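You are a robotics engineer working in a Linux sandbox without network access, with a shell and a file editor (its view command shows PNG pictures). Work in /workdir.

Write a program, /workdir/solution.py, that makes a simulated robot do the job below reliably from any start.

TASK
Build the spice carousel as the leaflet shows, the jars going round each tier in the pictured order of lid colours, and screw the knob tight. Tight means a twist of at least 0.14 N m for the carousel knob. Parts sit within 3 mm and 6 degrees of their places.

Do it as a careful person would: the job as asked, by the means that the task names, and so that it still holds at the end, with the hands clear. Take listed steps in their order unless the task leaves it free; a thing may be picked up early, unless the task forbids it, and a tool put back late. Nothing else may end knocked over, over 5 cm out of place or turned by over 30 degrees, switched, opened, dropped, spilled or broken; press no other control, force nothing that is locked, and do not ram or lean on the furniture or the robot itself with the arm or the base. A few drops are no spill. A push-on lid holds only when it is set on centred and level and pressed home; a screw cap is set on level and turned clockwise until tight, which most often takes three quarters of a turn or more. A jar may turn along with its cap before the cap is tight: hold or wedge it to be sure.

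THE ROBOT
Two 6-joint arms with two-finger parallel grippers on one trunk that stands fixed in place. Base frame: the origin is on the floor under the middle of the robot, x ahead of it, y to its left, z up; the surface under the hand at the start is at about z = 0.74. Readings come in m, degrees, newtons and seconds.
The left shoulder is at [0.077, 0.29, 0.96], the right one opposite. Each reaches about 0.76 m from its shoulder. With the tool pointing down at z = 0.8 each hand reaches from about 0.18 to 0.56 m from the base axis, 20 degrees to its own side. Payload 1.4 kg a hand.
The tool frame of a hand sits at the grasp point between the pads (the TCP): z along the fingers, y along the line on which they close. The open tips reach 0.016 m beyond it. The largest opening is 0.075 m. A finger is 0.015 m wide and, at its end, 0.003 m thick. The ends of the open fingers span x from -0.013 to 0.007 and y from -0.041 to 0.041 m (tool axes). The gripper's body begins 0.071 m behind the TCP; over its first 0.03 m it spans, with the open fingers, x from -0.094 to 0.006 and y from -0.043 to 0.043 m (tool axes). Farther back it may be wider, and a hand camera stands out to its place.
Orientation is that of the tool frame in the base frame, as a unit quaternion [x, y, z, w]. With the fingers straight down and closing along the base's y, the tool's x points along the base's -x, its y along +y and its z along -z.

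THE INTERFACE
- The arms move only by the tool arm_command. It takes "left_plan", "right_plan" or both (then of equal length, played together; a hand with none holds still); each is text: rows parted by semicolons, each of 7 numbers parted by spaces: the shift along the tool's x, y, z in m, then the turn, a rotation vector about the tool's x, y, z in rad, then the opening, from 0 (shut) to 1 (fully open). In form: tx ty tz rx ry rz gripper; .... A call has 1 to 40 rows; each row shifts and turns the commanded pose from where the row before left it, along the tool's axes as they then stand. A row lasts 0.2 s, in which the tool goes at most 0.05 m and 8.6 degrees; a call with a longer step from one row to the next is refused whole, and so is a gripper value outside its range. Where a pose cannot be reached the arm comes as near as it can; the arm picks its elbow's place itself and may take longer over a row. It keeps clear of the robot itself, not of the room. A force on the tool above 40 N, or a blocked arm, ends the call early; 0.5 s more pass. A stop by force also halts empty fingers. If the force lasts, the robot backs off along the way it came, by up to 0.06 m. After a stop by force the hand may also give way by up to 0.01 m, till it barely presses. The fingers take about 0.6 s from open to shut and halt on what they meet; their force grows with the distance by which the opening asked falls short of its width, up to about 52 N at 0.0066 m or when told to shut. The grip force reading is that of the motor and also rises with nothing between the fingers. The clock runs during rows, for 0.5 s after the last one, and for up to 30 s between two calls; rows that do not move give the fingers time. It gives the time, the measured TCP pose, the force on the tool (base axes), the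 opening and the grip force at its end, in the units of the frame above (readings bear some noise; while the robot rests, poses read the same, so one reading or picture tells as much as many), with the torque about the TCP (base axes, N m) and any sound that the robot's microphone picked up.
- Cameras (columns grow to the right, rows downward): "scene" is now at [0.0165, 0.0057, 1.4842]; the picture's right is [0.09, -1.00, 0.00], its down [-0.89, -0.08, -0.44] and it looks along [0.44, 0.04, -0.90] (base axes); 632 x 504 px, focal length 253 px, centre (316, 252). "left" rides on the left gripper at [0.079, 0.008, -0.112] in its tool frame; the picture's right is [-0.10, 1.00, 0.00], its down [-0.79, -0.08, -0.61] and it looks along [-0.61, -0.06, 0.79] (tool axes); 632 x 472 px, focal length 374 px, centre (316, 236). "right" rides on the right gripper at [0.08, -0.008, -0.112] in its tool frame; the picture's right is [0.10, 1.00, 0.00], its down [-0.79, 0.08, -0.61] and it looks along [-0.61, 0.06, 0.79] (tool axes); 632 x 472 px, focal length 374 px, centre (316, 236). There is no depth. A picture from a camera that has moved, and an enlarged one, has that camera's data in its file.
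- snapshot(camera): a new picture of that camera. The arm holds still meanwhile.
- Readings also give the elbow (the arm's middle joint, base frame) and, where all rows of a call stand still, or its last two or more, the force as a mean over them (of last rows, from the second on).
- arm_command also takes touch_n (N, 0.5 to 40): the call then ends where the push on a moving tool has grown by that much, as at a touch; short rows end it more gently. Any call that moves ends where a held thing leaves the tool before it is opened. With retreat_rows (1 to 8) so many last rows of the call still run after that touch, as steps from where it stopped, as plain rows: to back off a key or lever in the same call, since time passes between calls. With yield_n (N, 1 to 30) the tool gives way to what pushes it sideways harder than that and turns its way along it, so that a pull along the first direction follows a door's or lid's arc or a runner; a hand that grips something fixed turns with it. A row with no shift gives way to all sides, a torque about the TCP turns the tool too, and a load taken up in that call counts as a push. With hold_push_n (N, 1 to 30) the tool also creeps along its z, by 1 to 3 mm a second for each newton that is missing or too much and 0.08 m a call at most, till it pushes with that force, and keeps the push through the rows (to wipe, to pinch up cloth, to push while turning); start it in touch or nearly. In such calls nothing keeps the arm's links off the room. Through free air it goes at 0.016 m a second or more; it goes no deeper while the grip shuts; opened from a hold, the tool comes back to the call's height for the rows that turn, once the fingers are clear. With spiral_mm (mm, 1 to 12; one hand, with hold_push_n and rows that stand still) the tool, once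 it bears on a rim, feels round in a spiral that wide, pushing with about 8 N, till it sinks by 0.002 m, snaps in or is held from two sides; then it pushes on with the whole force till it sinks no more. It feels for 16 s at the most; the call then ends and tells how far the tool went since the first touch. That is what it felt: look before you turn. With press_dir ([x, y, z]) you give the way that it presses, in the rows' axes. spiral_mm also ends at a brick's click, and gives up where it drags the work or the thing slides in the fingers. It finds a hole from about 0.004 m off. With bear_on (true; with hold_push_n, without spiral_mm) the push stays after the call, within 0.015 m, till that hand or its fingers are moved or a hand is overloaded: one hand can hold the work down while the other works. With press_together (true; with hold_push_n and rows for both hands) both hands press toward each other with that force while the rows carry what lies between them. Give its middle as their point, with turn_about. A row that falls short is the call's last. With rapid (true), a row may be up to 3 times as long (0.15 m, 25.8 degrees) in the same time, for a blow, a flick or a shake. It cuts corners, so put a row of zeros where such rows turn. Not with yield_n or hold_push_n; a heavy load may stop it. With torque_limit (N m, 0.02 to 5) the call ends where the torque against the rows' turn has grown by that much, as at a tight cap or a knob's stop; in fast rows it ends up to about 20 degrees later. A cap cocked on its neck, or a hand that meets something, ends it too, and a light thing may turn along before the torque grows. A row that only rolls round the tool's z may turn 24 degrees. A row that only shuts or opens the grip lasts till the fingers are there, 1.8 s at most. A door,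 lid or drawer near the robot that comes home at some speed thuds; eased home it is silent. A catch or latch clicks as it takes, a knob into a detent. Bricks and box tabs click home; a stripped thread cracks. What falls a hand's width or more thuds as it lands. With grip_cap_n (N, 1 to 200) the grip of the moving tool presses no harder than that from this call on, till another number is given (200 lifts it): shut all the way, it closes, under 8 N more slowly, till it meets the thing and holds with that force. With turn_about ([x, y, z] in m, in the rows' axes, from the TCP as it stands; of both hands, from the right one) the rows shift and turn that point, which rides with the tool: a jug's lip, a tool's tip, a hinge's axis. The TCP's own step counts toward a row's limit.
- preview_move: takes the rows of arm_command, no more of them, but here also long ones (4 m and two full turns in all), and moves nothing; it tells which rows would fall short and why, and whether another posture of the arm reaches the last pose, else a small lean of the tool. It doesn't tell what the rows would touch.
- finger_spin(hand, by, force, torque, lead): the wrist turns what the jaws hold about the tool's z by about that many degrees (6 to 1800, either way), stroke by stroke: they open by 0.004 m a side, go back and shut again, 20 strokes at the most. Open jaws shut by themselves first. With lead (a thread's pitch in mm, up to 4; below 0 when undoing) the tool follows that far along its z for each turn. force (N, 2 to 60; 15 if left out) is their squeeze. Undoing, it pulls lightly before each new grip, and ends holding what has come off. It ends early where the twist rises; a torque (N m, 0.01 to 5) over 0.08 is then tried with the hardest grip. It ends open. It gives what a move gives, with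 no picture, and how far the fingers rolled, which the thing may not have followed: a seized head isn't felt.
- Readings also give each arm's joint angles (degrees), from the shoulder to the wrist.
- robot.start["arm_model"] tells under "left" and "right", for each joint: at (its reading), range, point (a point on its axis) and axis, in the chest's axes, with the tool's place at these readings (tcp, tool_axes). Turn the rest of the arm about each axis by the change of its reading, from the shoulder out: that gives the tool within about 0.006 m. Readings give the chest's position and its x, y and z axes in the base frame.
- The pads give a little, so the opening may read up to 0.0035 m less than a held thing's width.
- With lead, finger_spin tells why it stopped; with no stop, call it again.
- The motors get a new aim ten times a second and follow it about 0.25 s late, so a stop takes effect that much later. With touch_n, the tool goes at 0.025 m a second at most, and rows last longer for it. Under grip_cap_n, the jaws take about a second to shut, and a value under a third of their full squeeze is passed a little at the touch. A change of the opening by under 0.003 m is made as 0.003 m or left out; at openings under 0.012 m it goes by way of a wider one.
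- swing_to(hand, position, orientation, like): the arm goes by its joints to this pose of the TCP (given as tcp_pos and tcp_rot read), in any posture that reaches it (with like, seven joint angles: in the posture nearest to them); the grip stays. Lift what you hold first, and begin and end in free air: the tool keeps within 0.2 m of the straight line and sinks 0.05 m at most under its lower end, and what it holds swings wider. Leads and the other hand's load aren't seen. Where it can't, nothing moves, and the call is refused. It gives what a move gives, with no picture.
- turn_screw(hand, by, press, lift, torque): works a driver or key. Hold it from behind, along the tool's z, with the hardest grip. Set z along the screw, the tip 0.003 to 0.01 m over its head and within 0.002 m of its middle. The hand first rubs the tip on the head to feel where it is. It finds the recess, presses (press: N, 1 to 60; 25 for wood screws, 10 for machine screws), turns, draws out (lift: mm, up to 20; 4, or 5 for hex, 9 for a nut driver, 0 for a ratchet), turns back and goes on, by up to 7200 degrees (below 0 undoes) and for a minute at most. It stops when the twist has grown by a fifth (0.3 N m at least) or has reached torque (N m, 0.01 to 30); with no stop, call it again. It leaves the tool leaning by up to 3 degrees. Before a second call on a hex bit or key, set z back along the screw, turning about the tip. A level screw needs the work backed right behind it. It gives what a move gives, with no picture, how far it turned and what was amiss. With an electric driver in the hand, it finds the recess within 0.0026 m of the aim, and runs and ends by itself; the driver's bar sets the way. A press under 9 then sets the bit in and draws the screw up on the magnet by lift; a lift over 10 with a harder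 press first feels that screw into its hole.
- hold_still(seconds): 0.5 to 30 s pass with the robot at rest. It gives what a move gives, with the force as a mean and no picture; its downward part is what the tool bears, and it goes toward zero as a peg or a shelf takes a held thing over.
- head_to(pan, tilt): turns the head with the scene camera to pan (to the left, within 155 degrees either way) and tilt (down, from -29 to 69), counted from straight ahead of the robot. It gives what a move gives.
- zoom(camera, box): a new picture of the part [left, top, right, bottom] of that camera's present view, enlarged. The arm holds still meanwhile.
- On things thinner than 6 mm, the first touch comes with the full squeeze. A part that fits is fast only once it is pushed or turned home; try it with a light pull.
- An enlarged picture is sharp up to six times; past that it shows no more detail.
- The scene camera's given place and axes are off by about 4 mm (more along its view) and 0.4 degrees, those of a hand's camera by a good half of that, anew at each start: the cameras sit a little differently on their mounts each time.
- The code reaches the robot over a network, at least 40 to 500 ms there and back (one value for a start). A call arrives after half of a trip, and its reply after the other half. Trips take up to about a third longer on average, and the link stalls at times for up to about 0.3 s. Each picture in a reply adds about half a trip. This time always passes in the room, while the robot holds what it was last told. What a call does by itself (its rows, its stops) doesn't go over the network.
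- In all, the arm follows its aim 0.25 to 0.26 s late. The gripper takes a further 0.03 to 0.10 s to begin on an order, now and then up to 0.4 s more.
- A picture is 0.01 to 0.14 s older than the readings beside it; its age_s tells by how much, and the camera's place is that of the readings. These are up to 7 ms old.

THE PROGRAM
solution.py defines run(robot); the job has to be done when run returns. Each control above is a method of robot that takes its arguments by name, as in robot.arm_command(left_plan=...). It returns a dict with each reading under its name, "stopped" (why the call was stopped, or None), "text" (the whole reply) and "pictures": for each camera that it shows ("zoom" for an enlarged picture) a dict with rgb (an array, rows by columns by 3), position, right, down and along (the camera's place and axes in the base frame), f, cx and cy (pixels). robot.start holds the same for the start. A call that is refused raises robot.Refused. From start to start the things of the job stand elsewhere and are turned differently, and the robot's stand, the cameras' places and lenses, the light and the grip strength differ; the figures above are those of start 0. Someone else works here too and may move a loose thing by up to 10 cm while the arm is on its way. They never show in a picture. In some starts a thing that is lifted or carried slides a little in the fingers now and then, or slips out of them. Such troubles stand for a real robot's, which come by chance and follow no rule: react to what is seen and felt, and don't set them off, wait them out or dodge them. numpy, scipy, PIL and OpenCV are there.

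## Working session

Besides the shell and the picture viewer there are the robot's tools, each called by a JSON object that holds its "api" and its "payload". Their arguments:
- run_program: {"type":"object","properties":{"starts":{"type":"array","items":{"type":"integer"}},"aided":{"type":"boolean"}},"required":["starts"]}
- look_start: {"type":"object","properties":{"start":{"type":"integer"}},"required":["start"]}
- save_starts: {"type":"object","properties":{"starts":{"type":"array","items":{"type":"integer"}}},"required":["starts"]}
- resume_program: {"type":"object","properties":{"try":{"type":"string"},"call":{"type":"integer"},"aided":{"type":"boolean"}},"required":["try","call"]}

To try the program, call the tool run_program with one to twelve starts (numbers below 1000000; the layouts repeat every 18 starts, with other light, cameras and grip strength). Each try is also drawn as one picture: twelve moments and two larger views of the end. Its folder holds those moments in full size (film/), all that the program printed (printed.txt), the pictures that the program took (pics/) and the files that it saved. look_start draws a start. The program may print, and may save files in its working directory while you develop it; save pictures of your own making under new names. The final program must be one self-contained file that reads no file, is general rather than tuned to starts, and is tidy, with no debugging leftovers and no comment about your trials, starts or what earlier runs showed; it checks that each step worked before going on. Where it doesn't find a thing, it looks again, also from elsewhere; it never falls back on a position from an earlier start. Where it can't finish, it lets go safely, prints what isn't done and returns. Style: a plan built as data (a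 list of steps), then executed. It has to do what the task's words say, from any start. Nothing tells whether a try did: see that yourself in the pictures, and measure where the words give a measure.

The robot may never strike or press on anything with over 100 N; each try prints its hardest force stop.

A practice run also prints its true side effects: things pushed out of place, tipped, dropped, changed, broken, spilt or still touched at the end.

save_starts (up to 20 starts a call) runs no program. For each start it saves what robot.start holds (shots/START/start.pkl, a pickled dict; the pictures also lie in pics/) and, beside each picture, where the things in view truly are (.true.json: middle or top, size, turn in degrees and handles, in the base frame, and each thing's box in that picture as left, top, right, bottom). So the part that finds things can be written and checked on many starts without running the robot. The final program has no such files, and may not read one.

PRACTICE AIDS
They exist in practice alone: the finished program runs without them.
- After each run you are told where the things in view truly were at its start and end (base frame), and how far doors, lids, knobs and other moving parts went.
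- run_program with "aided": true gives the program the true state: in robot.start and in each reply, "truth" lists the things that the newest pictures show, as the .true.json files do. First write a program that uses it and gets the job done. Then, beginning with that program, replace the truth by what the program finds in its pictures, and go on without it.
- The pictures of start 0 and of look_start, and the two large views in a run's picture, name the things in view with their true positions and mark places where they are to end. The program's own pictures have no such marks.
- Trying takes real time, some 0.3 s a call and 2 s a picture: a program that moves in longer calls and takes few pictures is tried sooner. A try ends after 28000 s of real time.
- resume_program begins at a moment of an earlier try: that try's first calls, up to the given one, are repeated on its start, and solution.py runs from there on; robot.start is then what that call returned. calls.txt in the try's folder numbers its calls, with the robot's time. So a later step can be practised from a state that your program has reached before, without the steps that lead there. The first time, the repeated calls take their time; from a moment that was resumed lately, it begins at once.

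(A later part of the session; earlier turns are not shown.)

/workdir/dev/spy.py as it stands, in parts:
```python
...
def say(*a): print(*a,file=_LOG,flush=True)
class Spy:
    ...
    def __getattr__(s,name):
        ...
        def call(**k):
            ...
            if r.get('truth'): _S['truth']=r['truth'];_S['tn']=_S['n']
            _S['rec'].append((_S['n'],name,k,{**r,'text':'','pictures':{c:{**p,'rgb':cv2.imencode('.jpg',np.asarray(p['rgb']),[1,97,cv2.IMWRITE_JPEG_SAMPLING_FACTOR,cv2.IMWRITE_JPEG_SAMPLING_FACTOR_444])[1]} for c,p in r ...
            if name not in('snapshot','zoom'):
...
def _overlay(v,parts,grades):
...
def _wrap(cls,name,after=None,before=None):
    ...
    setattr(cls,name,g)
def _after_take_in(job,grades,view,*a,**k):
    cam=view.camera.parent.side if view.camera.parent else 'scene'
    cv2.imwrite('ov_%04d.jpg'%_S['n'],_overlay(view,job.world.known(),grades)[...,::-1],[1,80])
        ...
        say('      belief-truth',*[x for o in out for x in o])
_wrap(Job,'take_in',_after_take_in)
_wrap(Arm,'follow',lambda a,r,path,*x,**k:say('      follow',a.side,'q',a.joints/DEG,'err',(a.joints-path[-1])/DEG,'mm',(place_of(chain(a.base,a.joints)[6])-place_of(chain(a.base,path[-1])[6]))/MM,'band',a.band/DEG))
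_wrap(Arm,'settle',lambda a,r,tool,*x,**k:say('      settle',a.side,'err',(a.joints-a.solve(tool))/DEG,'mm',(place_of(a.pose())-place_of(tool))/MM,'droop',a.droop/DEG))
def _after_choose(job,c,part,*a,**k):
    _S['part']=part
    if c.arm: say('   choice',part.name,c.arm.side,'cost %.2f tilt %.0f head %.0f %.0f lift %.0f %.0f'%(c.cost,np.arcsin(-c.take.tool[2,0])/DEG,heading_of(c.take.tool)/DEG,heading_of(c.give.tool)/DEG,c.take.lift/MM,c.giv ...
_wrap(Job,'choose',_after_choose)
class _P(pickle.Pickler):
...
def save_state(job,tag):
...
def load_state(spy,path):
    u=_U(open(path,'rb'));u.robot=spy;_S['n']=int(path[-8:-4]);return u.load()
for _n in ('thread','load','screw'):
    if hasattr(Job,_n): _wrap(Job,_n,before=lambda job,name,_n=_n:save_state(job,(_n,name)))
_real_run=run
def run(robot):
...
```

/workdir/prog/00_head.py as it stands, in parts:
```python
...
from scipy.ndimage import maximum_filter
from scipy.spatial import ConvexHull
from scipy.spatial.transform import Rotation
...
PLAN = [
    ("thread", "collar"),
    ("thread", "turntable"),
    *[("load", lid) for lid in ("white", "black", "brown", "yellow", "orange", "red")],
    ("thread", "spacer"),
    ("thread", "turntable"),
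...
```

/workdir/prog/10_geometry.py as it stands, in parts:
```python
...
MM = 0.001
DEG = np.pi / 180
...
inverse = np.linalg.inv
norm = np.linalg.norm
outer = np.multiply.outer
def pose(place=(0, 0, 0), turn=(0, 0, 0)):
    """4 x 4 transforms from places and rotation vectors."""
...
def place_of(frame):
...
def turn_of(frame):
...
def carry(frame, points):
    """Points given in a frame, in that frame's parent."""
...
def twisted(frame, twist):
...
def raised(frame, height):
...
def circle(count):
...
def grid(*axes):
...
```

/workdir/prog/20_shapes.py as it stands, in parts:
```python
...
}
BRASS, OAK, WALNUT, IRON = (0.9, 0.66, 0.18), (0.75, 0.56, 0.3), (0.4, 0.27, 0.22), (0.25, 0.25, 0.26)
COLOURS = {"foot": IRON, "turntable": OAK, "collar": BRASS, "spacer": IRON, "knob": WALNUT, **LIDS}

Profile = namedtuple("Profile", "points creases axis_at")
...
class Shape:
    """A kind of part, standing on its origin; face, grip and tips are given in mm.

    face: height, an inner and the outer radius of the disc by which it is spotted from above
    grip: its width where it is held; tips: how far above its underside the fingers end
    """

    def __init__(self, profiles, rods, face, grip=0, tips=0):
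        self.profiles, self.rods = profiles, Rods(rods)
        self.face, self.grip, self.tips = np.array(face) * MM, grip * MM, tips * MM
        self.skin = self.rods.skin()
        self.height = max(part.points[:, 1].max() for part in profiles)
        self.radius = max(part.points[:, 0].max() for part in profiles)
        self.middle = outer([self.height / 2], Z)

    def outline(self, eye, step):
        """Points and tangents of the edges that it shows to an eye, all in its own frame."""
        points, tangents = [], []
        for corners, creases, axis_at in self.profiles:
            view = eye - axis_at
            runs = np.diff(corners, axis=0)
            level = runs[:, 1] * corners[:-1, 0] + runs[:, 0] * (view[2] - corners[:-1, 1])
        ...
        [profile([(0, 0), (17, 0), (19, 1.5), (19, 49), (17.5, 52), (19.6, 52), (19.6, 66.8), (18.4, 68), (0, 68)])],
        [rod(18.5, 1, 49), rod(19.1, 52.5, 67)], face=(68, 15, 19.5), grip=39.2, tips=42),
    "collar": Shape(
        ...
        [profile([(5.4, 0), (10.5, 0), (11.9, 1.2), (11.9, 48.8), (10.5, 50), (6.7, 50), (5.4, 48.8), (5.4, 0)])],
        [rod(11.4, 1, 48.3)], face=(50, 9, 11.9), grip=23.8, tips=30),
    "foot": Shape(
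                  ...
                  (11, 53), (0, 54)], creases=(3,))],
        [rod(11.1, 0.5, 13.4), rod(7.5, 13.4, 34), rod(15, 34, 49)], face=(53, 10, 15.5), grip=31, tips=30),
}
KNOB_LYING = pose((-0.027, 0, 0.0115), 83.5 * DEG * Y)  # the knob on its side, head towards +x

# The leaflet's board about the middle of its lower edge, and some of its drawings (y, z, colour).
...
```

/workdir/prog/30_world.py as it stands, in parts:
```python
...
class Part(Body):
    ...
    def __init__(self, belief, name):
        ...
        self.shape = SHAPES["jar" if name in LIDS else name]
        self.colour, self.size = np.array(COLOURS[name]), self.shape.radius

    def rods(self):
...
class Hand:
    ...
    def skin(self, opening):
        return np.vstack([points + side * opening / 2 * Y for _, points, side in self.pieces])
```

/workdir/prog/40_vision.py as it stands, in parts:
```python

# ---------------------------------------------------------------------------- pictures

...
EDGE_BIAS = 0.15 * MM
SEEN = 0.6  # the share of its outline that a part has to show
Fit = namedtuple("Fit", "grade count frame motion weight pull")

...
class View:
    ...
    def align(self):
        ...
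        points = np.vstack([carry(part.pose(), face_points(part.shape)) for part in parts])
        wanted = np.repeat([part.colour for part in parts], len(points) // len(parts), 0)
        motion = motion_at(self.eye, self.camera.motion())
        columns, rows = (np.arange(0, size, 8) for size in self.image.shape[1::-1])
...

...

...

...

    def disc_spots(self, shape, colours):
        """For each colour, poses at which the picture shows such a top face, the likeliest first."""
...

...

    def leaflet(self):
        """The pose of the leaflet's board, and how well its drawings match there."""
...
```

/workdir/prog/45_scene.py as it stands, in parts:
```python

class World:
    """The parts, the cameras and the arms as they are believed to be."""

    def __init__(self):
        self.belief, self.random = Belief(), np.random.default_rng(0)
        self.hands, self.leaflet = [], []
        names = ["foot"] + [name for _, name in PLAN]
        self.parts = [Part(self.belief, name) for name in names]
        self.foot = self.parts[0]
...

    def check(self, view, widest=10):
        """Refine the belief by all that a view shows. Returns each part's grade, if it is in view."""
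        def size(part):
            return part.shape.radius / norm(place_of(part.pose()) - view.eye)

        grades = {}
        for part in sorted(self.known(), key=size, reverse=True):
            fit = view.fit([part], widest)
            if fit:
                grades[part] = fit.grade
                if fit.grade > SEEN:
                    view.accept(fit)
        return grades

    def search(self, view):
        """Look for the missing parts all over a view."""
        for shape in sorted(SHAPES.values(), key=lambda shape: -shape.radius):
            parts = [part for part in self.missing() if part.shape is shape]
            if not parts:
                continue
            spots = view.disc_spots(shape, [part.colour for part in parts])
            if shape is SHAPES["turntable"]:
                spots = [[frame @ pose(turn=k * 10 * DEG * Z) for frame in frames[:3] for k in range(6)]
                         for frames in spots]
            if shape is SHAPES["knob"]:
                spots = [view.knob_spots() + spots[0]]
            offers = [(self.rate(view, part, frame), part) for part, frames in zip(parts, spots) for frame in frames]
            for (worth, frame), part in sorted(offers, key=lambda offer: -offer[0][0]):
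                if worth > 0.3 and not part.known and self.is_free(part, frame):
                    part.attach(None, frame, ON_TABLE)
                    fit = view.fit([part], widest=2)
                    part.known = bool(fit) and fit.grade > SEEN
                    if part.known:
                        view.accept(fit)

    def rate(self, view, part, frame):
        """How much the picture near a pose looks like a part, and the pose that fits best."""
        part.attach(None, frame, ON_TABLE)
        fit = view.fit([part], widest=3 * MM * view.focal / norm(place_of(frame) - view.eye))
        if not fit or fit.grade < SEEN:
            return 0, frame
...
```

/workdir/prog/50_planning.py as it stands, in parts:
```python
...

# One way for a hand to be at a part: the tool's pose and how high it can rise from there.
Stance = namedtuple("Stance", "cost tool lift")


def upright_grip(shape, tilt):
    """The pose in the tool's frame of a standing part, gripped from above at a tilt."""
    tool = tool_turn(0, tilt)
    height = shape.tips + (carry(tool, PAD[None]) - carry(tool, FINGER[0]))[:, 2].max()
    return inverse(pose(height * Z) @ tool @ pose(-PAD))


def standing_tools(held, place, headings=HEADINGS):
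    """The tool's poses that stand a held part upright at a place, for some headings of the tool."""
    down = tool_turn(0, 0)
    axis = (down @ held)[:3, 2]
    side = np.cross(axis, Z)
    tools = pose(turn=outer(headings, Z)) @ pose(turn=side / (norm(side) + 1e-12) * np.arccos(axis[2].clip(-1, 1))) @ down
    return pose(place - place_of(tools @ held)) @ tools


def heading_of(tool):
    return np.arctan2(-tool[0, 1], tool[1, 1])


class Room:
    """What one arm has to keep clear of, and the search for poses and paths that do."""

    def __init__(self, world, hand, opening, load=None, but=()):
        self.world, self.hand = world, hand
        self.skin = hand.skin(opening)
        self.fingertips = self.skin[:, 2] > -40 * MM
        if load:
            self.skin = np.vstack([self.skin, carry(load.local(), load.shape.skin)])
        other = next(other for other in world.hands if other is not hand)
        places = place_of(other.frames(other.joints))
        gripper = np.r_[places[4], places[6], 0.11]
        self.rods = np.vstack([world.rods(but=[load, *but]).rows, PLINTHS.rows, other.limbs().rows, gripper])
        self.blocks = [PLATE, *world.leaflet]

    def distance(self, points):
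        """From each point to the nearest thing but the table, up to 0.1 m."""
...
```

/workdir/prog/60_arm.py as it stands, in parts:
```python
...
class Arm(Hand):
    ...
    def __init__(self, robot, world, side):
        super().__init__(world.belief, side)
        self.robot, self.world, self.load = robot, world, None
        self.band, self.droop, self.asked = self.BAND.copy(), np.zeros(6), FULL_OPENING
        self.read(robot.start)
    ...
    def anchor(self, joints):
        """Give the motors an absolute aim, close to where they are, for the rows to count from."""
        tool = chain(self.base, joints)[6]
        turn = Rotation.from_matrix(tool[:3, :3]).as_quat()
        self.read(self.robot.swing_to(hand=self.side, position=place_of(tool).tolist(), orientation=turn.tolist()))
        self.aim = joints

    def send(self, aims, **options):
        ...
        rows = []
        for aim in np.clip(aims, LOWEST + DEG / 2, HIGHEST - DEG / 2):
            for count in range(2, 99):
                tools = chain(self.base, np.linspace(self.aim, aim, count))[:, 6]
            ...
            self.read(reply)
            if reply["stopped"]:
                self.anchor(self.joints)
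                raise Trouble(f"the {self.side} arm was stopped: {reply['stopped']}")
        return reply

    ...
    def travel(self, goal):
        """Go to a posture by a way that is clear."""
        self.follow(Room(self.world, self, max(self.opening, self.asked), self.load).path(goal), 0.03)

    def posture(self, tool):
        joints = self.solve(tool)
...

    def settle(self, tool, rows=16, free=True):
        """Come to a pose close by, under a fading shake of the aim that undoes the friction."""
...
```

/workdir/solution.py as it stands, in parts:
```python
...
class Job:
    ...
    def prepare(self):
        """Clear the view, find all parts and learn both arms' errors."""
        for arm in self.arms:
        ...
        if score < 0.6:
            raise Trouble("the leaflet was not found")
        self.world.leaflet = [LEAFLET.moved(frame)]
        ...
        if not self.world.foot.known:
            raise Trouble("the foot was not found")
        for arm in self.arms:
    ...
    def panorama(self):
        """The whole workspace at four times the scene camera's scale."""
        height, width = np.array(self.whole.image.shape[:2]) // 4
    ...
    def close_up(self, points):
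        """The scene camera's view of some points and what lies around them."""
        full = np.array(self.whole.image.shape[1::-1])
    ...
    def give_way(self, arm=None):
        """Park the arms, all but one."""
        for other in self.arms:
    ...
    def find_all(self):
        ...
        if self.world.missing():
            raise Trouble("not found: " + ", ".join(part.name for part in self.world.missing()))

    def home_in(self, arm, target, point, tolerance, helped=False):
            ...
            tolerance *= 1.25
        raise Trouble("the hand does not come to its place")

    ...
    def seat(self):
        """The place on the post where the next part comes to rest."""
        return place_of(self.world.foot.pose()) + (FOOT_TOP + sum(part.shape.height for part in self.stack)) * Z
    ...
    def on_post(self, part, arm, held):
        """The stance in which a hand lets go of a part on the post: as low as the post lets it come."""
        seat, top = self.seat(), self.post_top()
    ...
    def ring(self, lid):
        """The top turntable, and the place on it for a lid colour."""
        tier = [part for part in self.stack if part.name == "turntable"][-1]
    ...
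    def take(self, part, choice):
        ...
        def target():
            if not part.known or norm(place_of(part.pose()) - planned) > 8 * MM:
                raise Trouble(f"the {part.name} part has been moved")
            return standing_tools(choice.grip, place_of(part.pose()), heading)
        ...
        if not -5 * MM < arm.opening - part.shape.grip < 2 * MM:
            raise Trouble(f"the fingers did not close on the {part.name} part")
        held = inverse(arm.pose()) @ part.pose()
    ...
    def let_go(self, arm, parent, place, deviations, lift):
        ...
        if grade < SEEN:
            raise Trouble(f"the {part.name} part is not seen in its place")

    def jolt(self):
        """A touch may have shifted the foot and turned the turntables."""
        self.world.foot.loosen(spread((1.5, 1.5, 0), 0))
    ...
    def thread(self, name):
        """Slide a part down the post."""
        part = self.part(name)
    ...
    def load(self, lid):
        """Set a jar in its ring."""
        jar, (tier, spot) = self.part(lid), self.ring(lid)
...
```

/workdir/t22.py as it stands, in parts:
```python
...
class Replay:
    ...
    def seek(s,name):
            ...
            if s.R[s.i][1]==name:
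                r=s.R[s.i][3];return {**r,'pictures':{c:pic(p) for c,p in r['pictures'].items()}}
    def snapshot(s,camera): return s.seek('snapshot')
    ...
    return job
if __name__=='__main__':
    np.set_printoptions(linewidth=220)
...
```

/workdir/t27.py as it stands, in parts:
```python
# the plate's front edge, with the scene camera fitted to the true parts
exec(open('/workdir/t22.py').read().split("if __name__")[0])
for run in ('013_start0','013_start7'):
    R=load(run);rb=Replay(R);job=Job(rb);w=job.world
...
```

View /tmp/m.jpg

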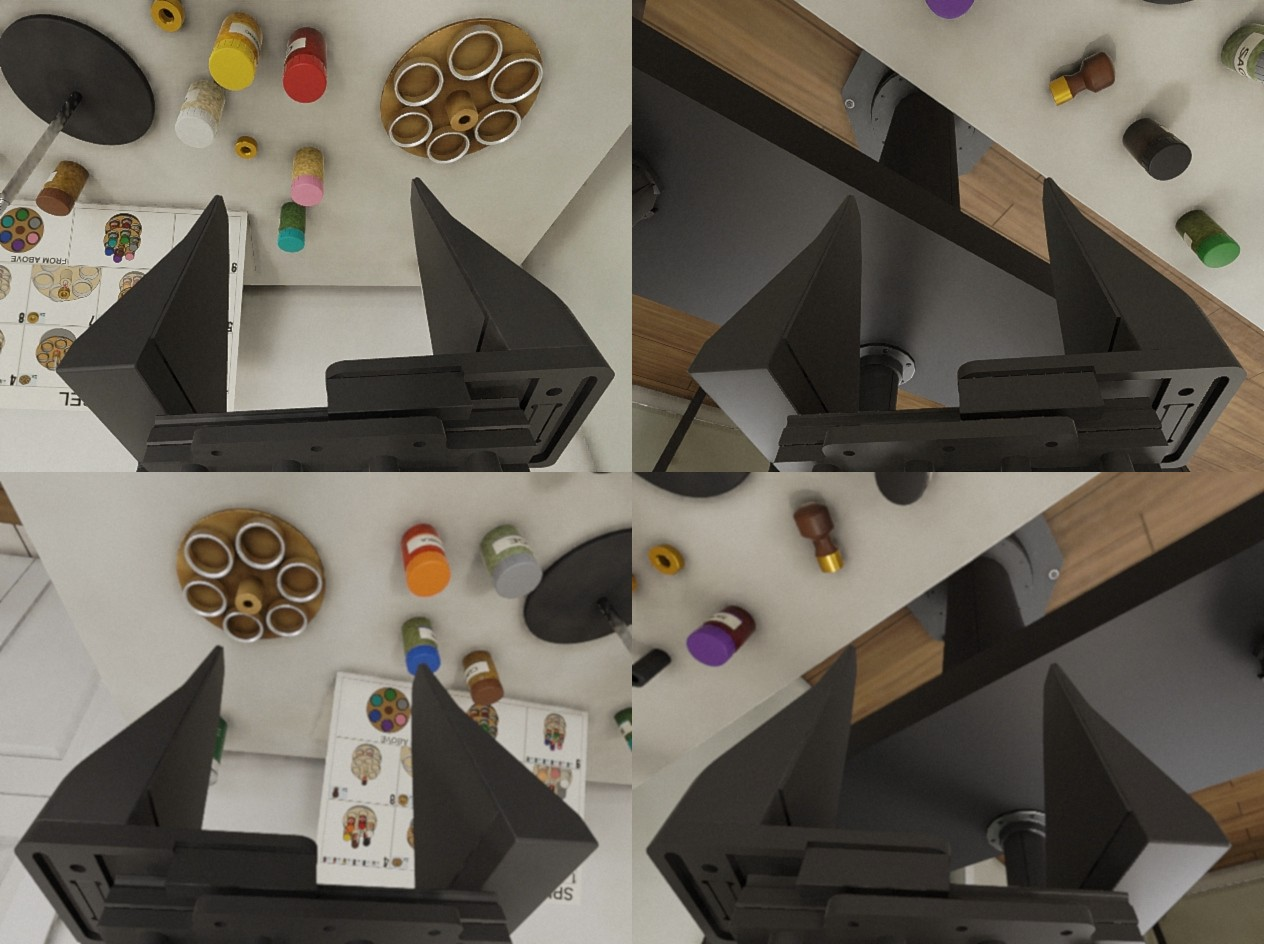

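```bash
cd /workdir && cat > t28.py <<'E'
exec(open('/workdir/t22.py').read().split("if __name__")[0])
from collections import defaultdict
D=defaultdict(list);_t=Job.take_in
FL=(outer(np.array([4,9,14,20,26,32,38,43])*MM,Z)[:,None]+17*MM*circle(24)).reshape(-1,3)
def ti(job,v,*a,**k):
    g=_t(job,v,*a,**k)
    for p,x in g.items():
        if p.name in LIDS and x>.7:
            P=carry(p.pose(),FL);eye=carry(inverse(p.pose()),v.eye[None])[0]
            ray=eye-FL;ok=((ray*FL)[:,:2].sum(1)/norm(ray[:,:2],axis=1)>.5*17*MM)&~Rods(p.shape.rods.rows[1]).hides(FL,eye,1.5*MM)&v.shows(P,p)
            top=carry(p.pose(),face_points(p.shape));s=v.shows(top,p)
            if ok.sum()>8 and s.sum()>4: D[p.name,'hand' if v.camera.parent else 'scene'].append(np.r_[np.median(v.colours(top[s]),0),np.median(v.colours(P[ok]),0),np.percentile(v.colours(P[ok]),25,axis=0)])
    return g
Job.take_in=ti
import rec
_l=load
def load(run): return _l(run)[:(50 if 'start0' in run else 120)]
for run in ('013_start0','013_start7'): replay(run,['pin'],99)
for k in sorted(D):
    a=np.array(D[k]);print('%-7s %-5s %2d'%(*k,len(a)),'lid',np.median(a,0)[:3].round(2),'flank',np.median(a,0)[3:6].round(2),a.std(0)[3:6].round(2),'q25',np.median(a,0)[6:].round(2),a.std(0)[6:].round(2))
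E
python3 t28.py | grep -v "min\|innov"
```

```text
black   hand   9 lid [0.27 0.26 0.26] flank [0.29 0.26 0.23] [0.05 0.05 0.04] q25 [0.27 0.24 0.22] [0.05 0.04 0.04]
blue    hand   5 lid [0.54 0.65 1.02] flank [0.47 0.47 0.35] [0.1  0.09 0.12] q25 [0.38 0.4  0.26] [0.05 0.05 0.05]
brown   hand  15 lid [0.74 0.59 0.48] flank [0.54 0.39 0.19] [0.09 0.07 0.04] q25 [0.48 0.34 0.17] [0.08 0.06 0.03]
green   hand   7 lid [0.51 0.82 0.52] flank [0.38 0.4  0.22] [0.06 0.07 0.03] q25 [0.34 0.36 0.19] [0.03 0.03 0.02]
grey    hand   7 lid [0.76 0.78 0.8 ] flank [0.5  0.5  0.38] [0.11 0.11 0.1 ] q25 [0.4  0.41 0.29] [0.1  0.1  0.09]
orange  hand   7 lid [1.13 0.75 0.28] flank [0.73 0.39 0.25] [0.1  0.12 0.1 ] q25 [0.62 0.24 0.16] [0.09 0.04 0.03]
pink    hand  15 lid [1.1  0.8  0.93] flank [0.76 0.64 0.36] [0.1  0.09 0.04] q25 [0.67 0.57 0.31] [0.09 0.1  0.04]
purple  hand  12 lid [0.66 0.45 0.9 ] flank [0.3  0.17 0.17] [0.05 0.02 0.01] q25 [0.27 0.16 0.15] [0.04 0.02 0.02]
red     hand  15 lid [0.86 0.31 0.28] flank [0.47 0.19 0.16] [0.05 0.03 0.02] q25 [0.38 0.16 0.13] [0.05 0.02 0.02]
teal    hand   9 lid [0.31 0.82 0.85] flank [0.31 0.4  0.25] [0.1  0.08 0.13] q25 [0.25 0.34 0.19] [0.04 0.06 0.04]
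white   hand  15 lid [1.06 1.07 1.1 ] flank [0.85 0.79 0.65] [0.08 0.09 0.09] q25 [0.78 0.71 0.56] [0.06 0.06 0.06]
yellow  hand  10 lid [0.99 0.85 0.2 ] flank [0.83 0.61 0.16] [0.1  0.06 0.04] q25 [0.74 0.54 0.14] [0.1  0.08 0.03]
```

```bash
cd /workdir && python3 - <<'E'
def sub(p,a,b):
    s=open(p).read();assert s.count(a)==1,(p,a,s.count(a));open(p,'w').write(s.replace(a,b))
p='prog/20_shapes.py'
sub(p,'''BRASS, OAK, WALNUT, IRON = (0.9, 0.66, 0.18), (0.75, 0.56, 0.3), (0.4, 0.27, 0.22), (0.25, 0.25, 0.26)
COLOURS = {"foot": IRON, "turntable": OAK, "collar": BRASS, "spacer": IRON, "knob": WALNUT, **LIDS}
''','''SPICES = {
    "white": (0.85, 0.79, 0.65), "black": (0.29, 0.26, 0.23), "brown": (0.54, 0.39, 0.19),
    "yellow": (0.83, 0.61, 0.16), "orange": (0.7, 0.3, 0.19), "red": (0.47, 0.19, 0.16),
    "grey": (0.48, 0.49, 0.36), "pink": (0.76, 0.64, 0.36), "purple": (0.3, 0.17, 0.17),
    "blue": (0.44, 0.45, 0.31), "teal": (0.3, 0.39, 0.23), "green": (0.38, 0.4, 0.22),
}
BRASS, OAK, WALNUT, IRON = (0.9, 0.66, 0.18), (0.75, 0.56, 0.3), (0.4, 0.27, 0.22), (0.25, 0.25, 0.26)
COLOURS = {"foot": [IRON], "turntable": [OAK], "collar": [BRASS], "spacer": [IRON], "knob": [WALNUT, BRASS],
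           **{lid: [LIDS[lid], SPICES[lid]] for lid in LIDS}}  # of the top, and of the lower flank
''')
sub(p,'''    """A kind of part, standing on its origin; face, grip and tips are given in mm.

    face: height, an inner and the outer radius of the disc by which it is spotted from above
    grip: its width where it is held; tips: how far above its underside the fingers end
    """

    def __init__(self, profiles, rods, face, grip=0, tips=0):
        self.profiles, self.rods = profiles, Rods(rods)
        self.face, self.grip, self.tips = np.array(face) * MM, grip * MM, tips * MM
''','''    """A kind of part, standing on its origin; its measures are given in mm.

    face: height, an inner and the outer radius of the disc by which it is spotted from above
    grip: its width where it is held; tips: how far above its underside the fingers end
    bands: bottom, top and radius of the stretches of its flank that have the part's colours
    """

    def __init__(self, profiles, rods, face, grip=0, tips=0, bands=()):
        self.profiles, self.rods = profiles, Rods(rods)
        self.face, self.grip, self.tips, self.bands = np.array(face) * MM, grip * MM, tips * MM, np.array(bands) * MM
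''')
sub(p,'''        self.middle = outer([self.height / 2], Z)

''','''        self.middle = outer([self.height / 2], Z)

    def lying(self):
        """Its pose on its side about its middle, with the top towards +x."""
        (top, _, wide), (_, _, narrow) = self.bands[[0, -1]]
        return pose(narrow * Z - self.height / 2 * X, np.arccos((wide - narrow) / top) * Y)

''')
sub(p,'''face=(68, 15, 19.5), grip=39.2, tips=42),''','''face=(68, 15, 19.5), grip=39.2, tips=42,
        bands=[(54, 64, 19.6), (5, 43, 19)]),''')
sub(p,'''face=(50, 9, 11.9), grip=23.8, tips=30),''','''face=(50, 9, 11.9), grip=23.8, tips=30, bands=[(4, 46, 11.9)]),''')
sub(p,'''face=(53, 10, 15.5), grip=31, tips=30),
}
KNOB_LYING = pose((-0.027, 0, 0.0115), 83.5 * DEG * Y)  # the knob on its side, head towards +x
''','''face=(53, 10, 15.5), grip=31, tips=30,
        bands=[(35, 47, 15.5), (4, 10, 11.6)]),
}
''')
sub(p,'''        self.middle = outer([self.height / 2], Z)
''','''        self.middle = outer([self.height / 2], Z)
''')
p='prog/30_world.py'
sub(p,'''        self.colour, self.size = np.array(COLOURS[name]), self.shape.radius
''','''        self.colours, self.size = np.array(COLOURS[name]), self.shape.radius
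''')
sub(p,'''        return np.vstack([points + side * opening / 2 * Y for _, points, side in self.pieces])
''','''        return np.vstack([points + side * opening / 2 * Y for _, points, side in self.pieces])

    def keep_out(self, joints, skin):
        """How far the gripper is from the zone round the plate that the controller shuns, and which way is out."""
        points = carry(chain(self.base, joints)[6], skin)
        heights = points @ PLATE.planes[:, :3].T + PLATE.planes[:, 3] - np.where(skin[:, 2:] > -50 * MM, 11, 4) * MM
        nearest = heights[heights.max(1).argmin()]
        return nearest.max(), PLATE.planes[nearest.argmax(), :3]
''')
p='prog/40_vision.py'
sub(p,'''        wanted = np.repeat([part.colour for part in parts], len(points) // len(parts), 0)
''','''        wanted = np.repeat([part.colours[0] for part in parts], len(points) // len(parts), 0)
''')
s=open(p).read()
a=s.index('    def disc_spots');b=s.index('    def leaflet')
s=s[:a]+'''    def standing_spots(self, shape, parts):
        """Poses at which the picture shows a top face like that of one of some parts."""
        height, inner, rim = shape.face
        image = self.flat(height)
        insides = [slid(image, inner * way) for way in circle(12)]
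        edge = sum(contrast(inside, slid(image, (rim + 3 * MM) * way)) ** 2
                   for inside, way in zip(insides, circle(12))) / 12
        mean = sum(insides) / 12
        even = 1 - sum(contrast(inside, mean) ** 2 for inside in insides) / 12
        places = {tuple(place) for part in parts for place, _ in summits(edge * even * likeness(mean, part.colours[0]))}
        turns = np.arange(0, 60, 10) * DEG if shape is SHAPES["turntable"] else [0]
        return [pose(place, turn * Z) for place in places for turn in turns]

    def lying_spots(self, part):
        """Poses at which the picture shows the colours of a part on its side."""
        shape, ways = part.shape, circle(36)
        image, scores = self.flat(shape.radius), 1
        for (bottom, top, radius), colour in zip(shape.bands, part.colours):
            alike = cv2.blur(likeness(image, colour), (5, 5))
            for height in np.linspace(bottom, top, 3):
                scores = scores * np.array([slid(alike, (height - shape.height / 2) * way) for way in ways]) ** 0.5
        return [pose(place, scores[:, i, j].argmax() * 2 * np.pi / len(ways) * Z) @ shape.lying()
                for place, (i, j) in summits(scores.max(0))]

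    def resemblance(self, part, frame):
        """From 0 to 1, how well the colours that the picture has at a pose go with a part."""
        eye, shape = place_of(inverse(frame) @ self.frame), part.shape
        facing = circle(24)[circle(24) @ eye > 0.75 * norm(eye[:2])]
        patches = [(outer(np.linspace(bottom, top, 8), Z)[:, None] + radius * facing).reshape(-1, 3)
                   for bottom, top, radius in shape.bands]
        patches = [points[~shape.rods.hides(points, eye, 0)] for points in patches]
        if frame[2, 2] > 0.7:
            patches[:1] = [face_points(shape)]
        scores = []
        for points, colour in zip(patches, part.colours):
            points = carry(frame, points)
            points = points[self.shows(points, part)]
            if len(points) >= 5:
                scores.append(likeness(np.median(self.colours(points), 0), colour))
            elif not scores:
                return 0
        return np.average(scores, weights=(2, 1)[:len(scores)]) ** 0.5

'''+s[b:]
open(p,'w').write(s)
sub('prog/00_head.py','from scipy.spatial import ConvexHull','from scipy.optimize import linear_sum_assignment\nfrom scipy.spatial import ConvexHull')
p='prog/45_scene.py';s=open(p).read()
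a=s.index('    def check(self')
s=s[:a]+'''    def check(self, view, widest=10):
        """Refine the belief by all that a view shows. Returns the grades of the parts in view.

        A loose part that has gone from its place counts as missing from then on.
        """
        def size(part):
            return part.shape.radius / norm(place_of(part.pose()) - view.eye)

        grades = {}
        for part in sorted(self.known(), key=size, reverse=True):
            fit = view.fit([part], widest)
            if fit and fit.grade < SURE and (part.parent or part is self.foot):
                fit = self.refit(view, part, fit)
            if fit:
                grades[part] = fit.grade
                if fit.grade > SEEN:
                    view.accept(fit)
                elif fit.grade < LOST and fit.count > 25 and not part.parent and part is not self.foot:
                    part.known = False
        return grades

    def refit(self, view, part, fit):
        """A better fit, if a part has slid in the fingers or has been pushed or spun."""
        if part.parent in self.hands:
            deviations = SLIDE
        elif part is self.foot:
            deviations = spread((6, 6, 0), 0)
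        elif part.name == "turntable":
            deviations = spread(0, (0, 0, 10))
        else:
            return fit
        cov = self.belief.cov.copy()
        part.loosen(deviations)
        wide = view.fit([part], widest=30)
        if wide and wide.grade > max(fit.grade + 0.08, SEEN):
            return wide
        self.belief.cov = cov
        return fit

    def search(self, view):
        """Look for the missing parts all over a view."""
        for shape in sorted(SHAPES.values(), key=lambda shape: -shape.radius):
            parts = [part for part in self.missing() if part.shape is shape]
            if not parts:
                continue
            frames = view.standing_spots(shape, parts)
            frames += [frame for part in parts if len(shape.bands) for frame in view.lying_spots(part)]
            offers = [self.rate(view, parts, frame) for frame in frames if self.is_free(parts[0], frame)]
            spots = []
            for worths, frame in sorted(offers, key=lambda offer: -offer[0].max()):
                apart = [norm(carry(frame, shape.middle) - carry(other, shape.middle)) for _, other in spots]
                if worths.max() > 0.3 and min(apart, default=1) > 1.8 * shape.radius:
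                    spots.append((worths, frame))
            table = np.reshape([worths for worths, _ in spots], (-1, len(parts)))
            for i, j in zip(*linear_sum_assignment(table, maximize=True)):
                parts[j].attach(None, spots[i][1], ON_TABLE)
                fit = view.fit([parts[j]], widest=2)
                if table[i, j] > 0.3 and fit and fit.grade > SEEN:
                    parts[j].known = True
                    view.accept(fit)

    def rate(self, view, parts, frame):
        """How much the picture near a pose looks like each of some like parts, and the pose that fits best."""
        parts[0].attach(None, frame, ON_TABLE)
        fit = view.fit(parts[:1], widest=3 * MM * view.focal / norm(place_of(frame) - view.eye))
        if not fit or fit.grade < SEEN:
            return np.zeros(len(parts)), frame
        ray = place_of(fit.frame) - view.eye
        place = view.eye + ray * (frame[2, 3] - view.eye[2]) / ray[2]
        frame = twisted(frame, np.r_[place - place_of(frame), turn_of(fit.frame @ inverse(frame)) * Z])
        return fit.grade * np.array([view.resemblance(part, fit.frame) for part in parts]), frame
'''
s=s.replace('''
class World:''','''
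SLIDE = spread((5, 0.2, 5), (1, 9, 1))


class World:''',1)
open(p,'w').write(s)
sub('prog/40_vision.py','''SEEN = 0.6  # the share of its outline that a part has to show
''','''LOST, SEEN, SURE = 0.45, 0.6, 0.8  # grades: the share of its outline that a part shows
''')

p='prog/50_planning.py';s=open(p).read()
a=s.index('# One way for a hand')
s=s[:a]+'''# One way for a hand to be at a part: the tool's pose and how high it can rise from there.
Stance = namedtuple("Stance", "cost tool lift")
NO_STANCE = Stance(np.inf, None, 0)


def grips(part):
    """Ways to take a part where it stands or lies: a cost, and tool poses that all hold it alike."""
    frame, shape = part.pose(), part.shape
    if part.upright():
        for tilt in TILTS:
            tool = tool_turn(0, tilt) @ pose(-PAD)
            tool = raised(tool, shape.tips - carry(tool, FINGER[0])[:, 2].min())
            yield (tilt - 12 * DEG) ** 2, frame @ pose(turn=outer(HEADINGS, Z)) @ tool
        return
    between = carry(frame, outer([shape.tips + 11 * MM], Z))[0]
    for heading, tilt in grid(np.arctan2(frame[1, 2], frame[0, 2]) + np.r_[0, np.pi], np.arange(-45, 46, 5) * DEG):
        tool = pose(between) @ tool_turn(heading, tilt) @ pose(-PAD)
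        yield 0.3 * tilt**2, raised(tool, max(0, TABLE + 3 * MM - carry(tool, FINGER[0])[:, 2].min()))[None]


def holding_tools(held, place, headings=HEADINGS, lean=0):
    """The tool's poses, for some headings, that have a held part at a place, leaning ahead by an angle."""
    down = tool_turn(0, 0)
    axis, wanted = (down @ held)[:3, 2], np.sin(lean) * X + np.cos(lean) * Z
    side = np.cross(axis, wanted)
    upright = pose(turn=side / (norm(side) + 1e-12) * np.arctan2(norm(side), axis @ wanted))
    tools = pose(turn=outer(headings, Z)) @ upright @ down
    return pose(place - place_of(tools @ held)) @ tools


def heading_of(tool):
    return np.arctan2(-tool[0, 1], tool[1, 1])


class Room:
    """What one arm has to keep clear of, and the search for poses and paths that do."""

    def __init__(self, world, hand, opening, load=None, but=()):
        self.world, self.hand = world, hand
        self.skin = self.gripper = hand.skin(opening)
        if load:
            self.skin = np.vstack([self.skin, carry(load.local(), load.shape.skin)])
        self.rods = np.vstack([world.rods(but=[load, *but]).rows, PLINTHS.rows])
        self.blocks = [PLATE, *world.leaflet]

    def distance(self, points):
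        """From each point to the nearest thing but the table, up to 0.1 m."""
        ends, reach = self.rods[:, :6].reshape(-1, 2, 3), self.rods[:, 6:] + 0.1
        near = ((ends.min(1) - reach < points.max(0)) & (ends.max(1) + reach > points.min(0))).all(1)
        gaps = [solid.distance(points) for solid in [Rods(self.rods[near]), *self.blocks]]
        return np.min(gaps + [np.minimum(ROOM - abs(points[:, 1]), 0.1)], 0)

    def clearance(self, joints, at_table=False):
        """The room around the arm and under the hand; at the table the fingertips do not count for that."""
        frames = self.hand.frames(joints)
        skin, places = carry(frames[6], self.skin), place_of(frames)
        limbs = np.vstack([np.linspace(places[2], places[3], 5), np.linspace(places[3], places[4], 3)])
        around = min(self.distance(skin).min(), self.distance(limbs).min() - 0.06,
                     self.hand.keep_out(joints, self.gripper)[0] + 3 * MM)
        return around, skin[self.skin[:, 2] < (-40 * MM if at_table else 1), 2].min() - TABLE

    def stance(self, tools, lifts=LIFTS, needed=2):
        """The best of some tool poses, each reached straight down through the first lifts at least."""
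        joints = self.hand.solve(raised(tools[:, None], lifts))
        slacks = np.minimum.accumulate(slack(joints), 1)
        costs = np.exp(-slacks / (6 * DEG)) + 0.15 * np.arange(len(lifts))[::-1] + 0.05 * joints[:, :1, 5] ** 2
        costs += self.world.random.uniform(0, self.world.unrest, (len(tools), 1))
        costs[~(slacks > LIMIT_SLACK)] = costs[:, :needed - 1] = np.inf
        best = NO_STANCE
        for i in np.argsort(costs.min(1)):
            gap, crowding = np.inf, 0
            for k, posture in enumerate(joints[i]):
                if costs[i, k:].min() + crowding >= best.cost:
                    break
                gap = min(gap, *self.clearance(posture, at_table=True))
                crowding = 4 * np.exp(-gap / (5 * MM)) if gap > 2 * MM else np.inf
                if costs[i, k] + crowding < best.cost:
                    best = Stance(costs[i, k] + crowding, tools[i], lifts[k])
        return best

    def path(self, goal):
        """Postures from here to a goal: the straight way in the joints, bulged as little as will do.

        If it can, the hand passes above the height of the loose parts, as these may be moved meanwhile.
        """
        shares = (1 - np.cos(np.linspace(0, np.pi, 41))) / 2
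        straight = self.hand.joints + outer(shares, goal - self.hand.joints)
        ends = np.array([self.clearance(joints) for joints in straight[[0, -1]]]) - 3 * MM
        bulges = self.world.random.normal((0, -12, -6, 0, 0, 0), (10, 14, 16, 10, 5, 5), (200, 6)) * DEG
        bulges[:, 3] -= bulges[:, 1] + bulges[:, 2]
        bulges = np.vstack([np.zeros(6), bulges[np.argsort(norm(bulges, axis=1))]])
        order = np.argsort(np.arange(len(shares)) % 5 != 2, kind="stable")
        for margins, slopes in (((25, 85), (0.2, 0.5)), ((15, 75), (0.1, 0.3)), ((10, 15), (0.05, 0.1))):
            for bulge in bulges:
                path = straight + outer(np.sqrt(np.sin(np.pi * shares).clip(0)), bulge)
                path[1:-1] = path[1:-1].clip(LOWEST + LIMIT_SLACK, HIGHEST - LIMIT_SLACK)
                places = place_of(self.hand.frames(path)[:, 6])
                away = norm(places[:, None] - places[[0, -1]], axis=2)
                wanted = np.minimum((ends + outer(away, slopes)).min(1), np.array(margins) * MM)
                if all((self.clearance(path[i]) > wanted[i]).all() for i in order):
                    return path
        raise Trouble("there is no clear way for the arm")
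'''
open(p,'w').write(s)
sub('prog/45_scene.py','''        self.hands, self.leaflet = [], []
''','''        self.hands, self.leaflet = [], []
        self.unrest = 0  # chance in the choice of poses, so that a second attempt differs from the first
''')

p='prog/60_arm.py'
sub(p,'''        self.robot, self.world, self.load = robot, world, None
''','''        self.robot, self.world = robot, world
        self.load = None  # the part in the hand
        self.way_out = None  # among the parts, the height that the tool has to rise to first
''')
sub(p,'''        tool = chain(self.base, joints)[6]
        turn = Rotation.from_matrix(tool[:3, :3]).as_quat()
        self.read(self.robot.swing_to(hand=self.side, position=place_of(tool).tolist(), orientation=turn.tolist()))
        self.aim = joints
''','''        self.aim = self.allowed(joints)
        tool = chain(self.base, self.aim)[6]
        turn = Rotation.from_matrix(tool[:3, :3]).as_quat()
        try:
            self.read(self.robot.swing_to(hand=self.side, position=place_of(tool).tolist(), orientation=turn.tolist()))
        except self.robot.Refused:
            pass

    def allowed(self, aim):
        """The nearest aim that the controller follows without falling short."""
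        gap, way = self.keep_out(aim, self.skin(max(self.opening, self.asked)))
        shifted = solve_joints(self.base, pose(-gap * way) @ chain(self.base, aim)[6]) if gap < 0 else aim
        return np.clip(aim if np.isnan(shifted).any() else shifted, LOWEST + DEG / 2, HIGHEST - DEG / 2)
''')
sub(p,'''        for aim in np.clip(aims, LOWEST + DEG / 2, HIGHEST - DEG / 2):
''','''        for aim in map(self.allowed, aims):
''')
sub(p,'''            if reply["stopped"]:
                self.anchor(self.joints)
                raise Trouble(f"the {self.side} arm was stopped: {reply['stopped']}")
''','''            if reply["stopped"] or "out of reach" in reply["text"]:
                self.anchor(self.joints)
                raise Trouble(f"the {self.side} arm was stopped: {reply['stopped'] or 'out of reach'}")
''')
sub(p,'''self.load).path(goal), 0.03)
''','''self.load).path(goal), 0.03)
        self.anchor(self.aim)
''')
sub(p,'''    def settle(self''','''    def rise(self):
        """Go straight up from among the parts."""
        if self.way_out is not None:
            here = self.pose()
            tools = raised(here, np.linspace(0, max(0, self.way_out - here[2, 3]), 9))
            reached = np.cumprod(slack(self.solve(tools)) > 1.5 * DEG).sum()
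            if reached > 1:
                self.glide(tools[reached - 1])
            self.way_out = None

    def settle(self''')
E
cat > prog/70_skills.py <<'E'


# ---------------------------------------------------------------------------- doing the job

GRIP_FORCE = 30
SPARE = 8 * MM  # room beside a part for each finger as it comes
LOOSE = 4 * MM  # the same as it lets go
IN_HAND = spread((1.5, 0.5, 1.5), (1, 3, 1))
CREEP = spread((1.5, 0.1, 1.5), (0.3, 2, 0.3))  # in the fingers, from one look to the next
ATTEMPTS = 8

# Where the hand cameras look from (x, y to the own side, z, heading to the own side, tilt).
LOOKOUTS = [(0.36, 0.3, 1.03, 0, 15), (0.27, 0.12, 1.02, -140, 0), (0.27, 0.3, 0.98, -100, -15),
            (0.36, 0.08, 1.05, -20, 10), (0.3, 0.35, 1.02, 40, 0), (0.46, 0.3, 1.05, -10, 25)]

Choice = namedtuple("Choice", "cost arm stance")


class Job:
    def __init__(self, robot):
        self.robot, self.world = robot, World()
        self.arms = self.world.hands = [Arm(robot, self.world, side) for side in SIDES]
        self.scene = self.whole = self.spots = None
        self.stack, self.first_ring = [], {}
        self.goals = {}  # for each part that has been on its way, where it belongs

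    # ------------------------------------------------------------------------ looking

    def prepare(self):
        """Clear the view, find all parts and learn both arms' errors."""
        for arm in self.arms:
            arm.follow(np.array([arm.joints, np.r_[arm.joints[0], arm.parked[1:]], arm.parked]), 0.03)
            arm.anchor(arm.parked)
        self.robot.head_to(pan=0, tilt=60)
        picture = self.robot.snapshot(camera="scene")["pictures"]["scene"]
        self.scene = Body(self.world.belief, None, camera_pose(picture), spread((3, 0, 4), 0.3))
        self.whole = View(self.world, self.scene, picture)
        panorama = self.panorama()
        panorama.calibrate(Marks(self.world.belief, None, PLATE_EDGE))
        score, frame = panorama.leaflet()
        if score < 0.6:
            raise Trouble("the leaflet was not found")
        self.world.leaflet = [LEAFLET.moved(frame)]
        panorama.screens += self.world.leaflet
        self.world.search(panorama)
        if not self.world.foot.known:
            raise Trouble("the foot was not found")
        for arm in self.arms:
            for lookout in LOOKOUTS[:2]:
                self.look_from(arm, lookout)
        self.world.belief.pin(self.scene.slots)
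        self.find_all()
        places = np.array([place_of(part.pose()) for part in self.world.parts])
        self.spots = grid(np.arange(0.26, places[:, 0].max(), 0.03),
                          np.arange(places[:, 1].min(), places[:, 1].max(), 0.03), (TABLE,))

    def zoom(self, left, top, width, height):
        box = [float(x) for x in (left, top, left + width, top + height)]
        return self.robot.zoom(camera="scene", box=box)["pictures"]["zoom"]

    def panorama(self):
        """The whole workspace at four times the scene camera's scale."""
        height, width = np.array(self.whole.image.shape[:2]) // 4
        top = round(self.whole.project(grid(WORKSPACE[0], (0,), (TABLE,)))[:, 1].mean()) - height
        tiles = [[self.zoom(i * width, top + j * height, width, height) for i in range(4)] for j in range(2)]
        rgb = np.vstack([np.hstack([tile["rgb"] for tile in row]) for row in tiles])
        return View(self.world, self.scene, {**tiles[0][0], "rgb": rgb})

    def close_up(self, points):
        """The scene camera's view of some points and what lies around them."""
        full = np.array(self.whole.image.shape[1::-1])
        pixels = self.whole.project(points)
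        size = full * np.clip(((np.ptp(pixels, axis=0) + 20) / full).max(), 1 / 6, 1)
        corner = ((pixels.min(0) + pixels.max(0) - size) / 2).clip(0, full - size)
        return View(self.world, self.scene, self.zoom(*corner, *size))

    def survey(self, view):
        """Update the belief from a view, and seek the missing parts in it."""
        grades = self.world.check(view)
        self.world.search(view)
        return grades

    def look(self, arm, seek=False):
        if arm.load:
            arm.load.loosen(CREEP)
        view = View(self.world, arm.camera, self.robot.snapshot(camera=arm.side)["pictures"][arm.side])
        if arm.opening > FULL_OPENING - MM:
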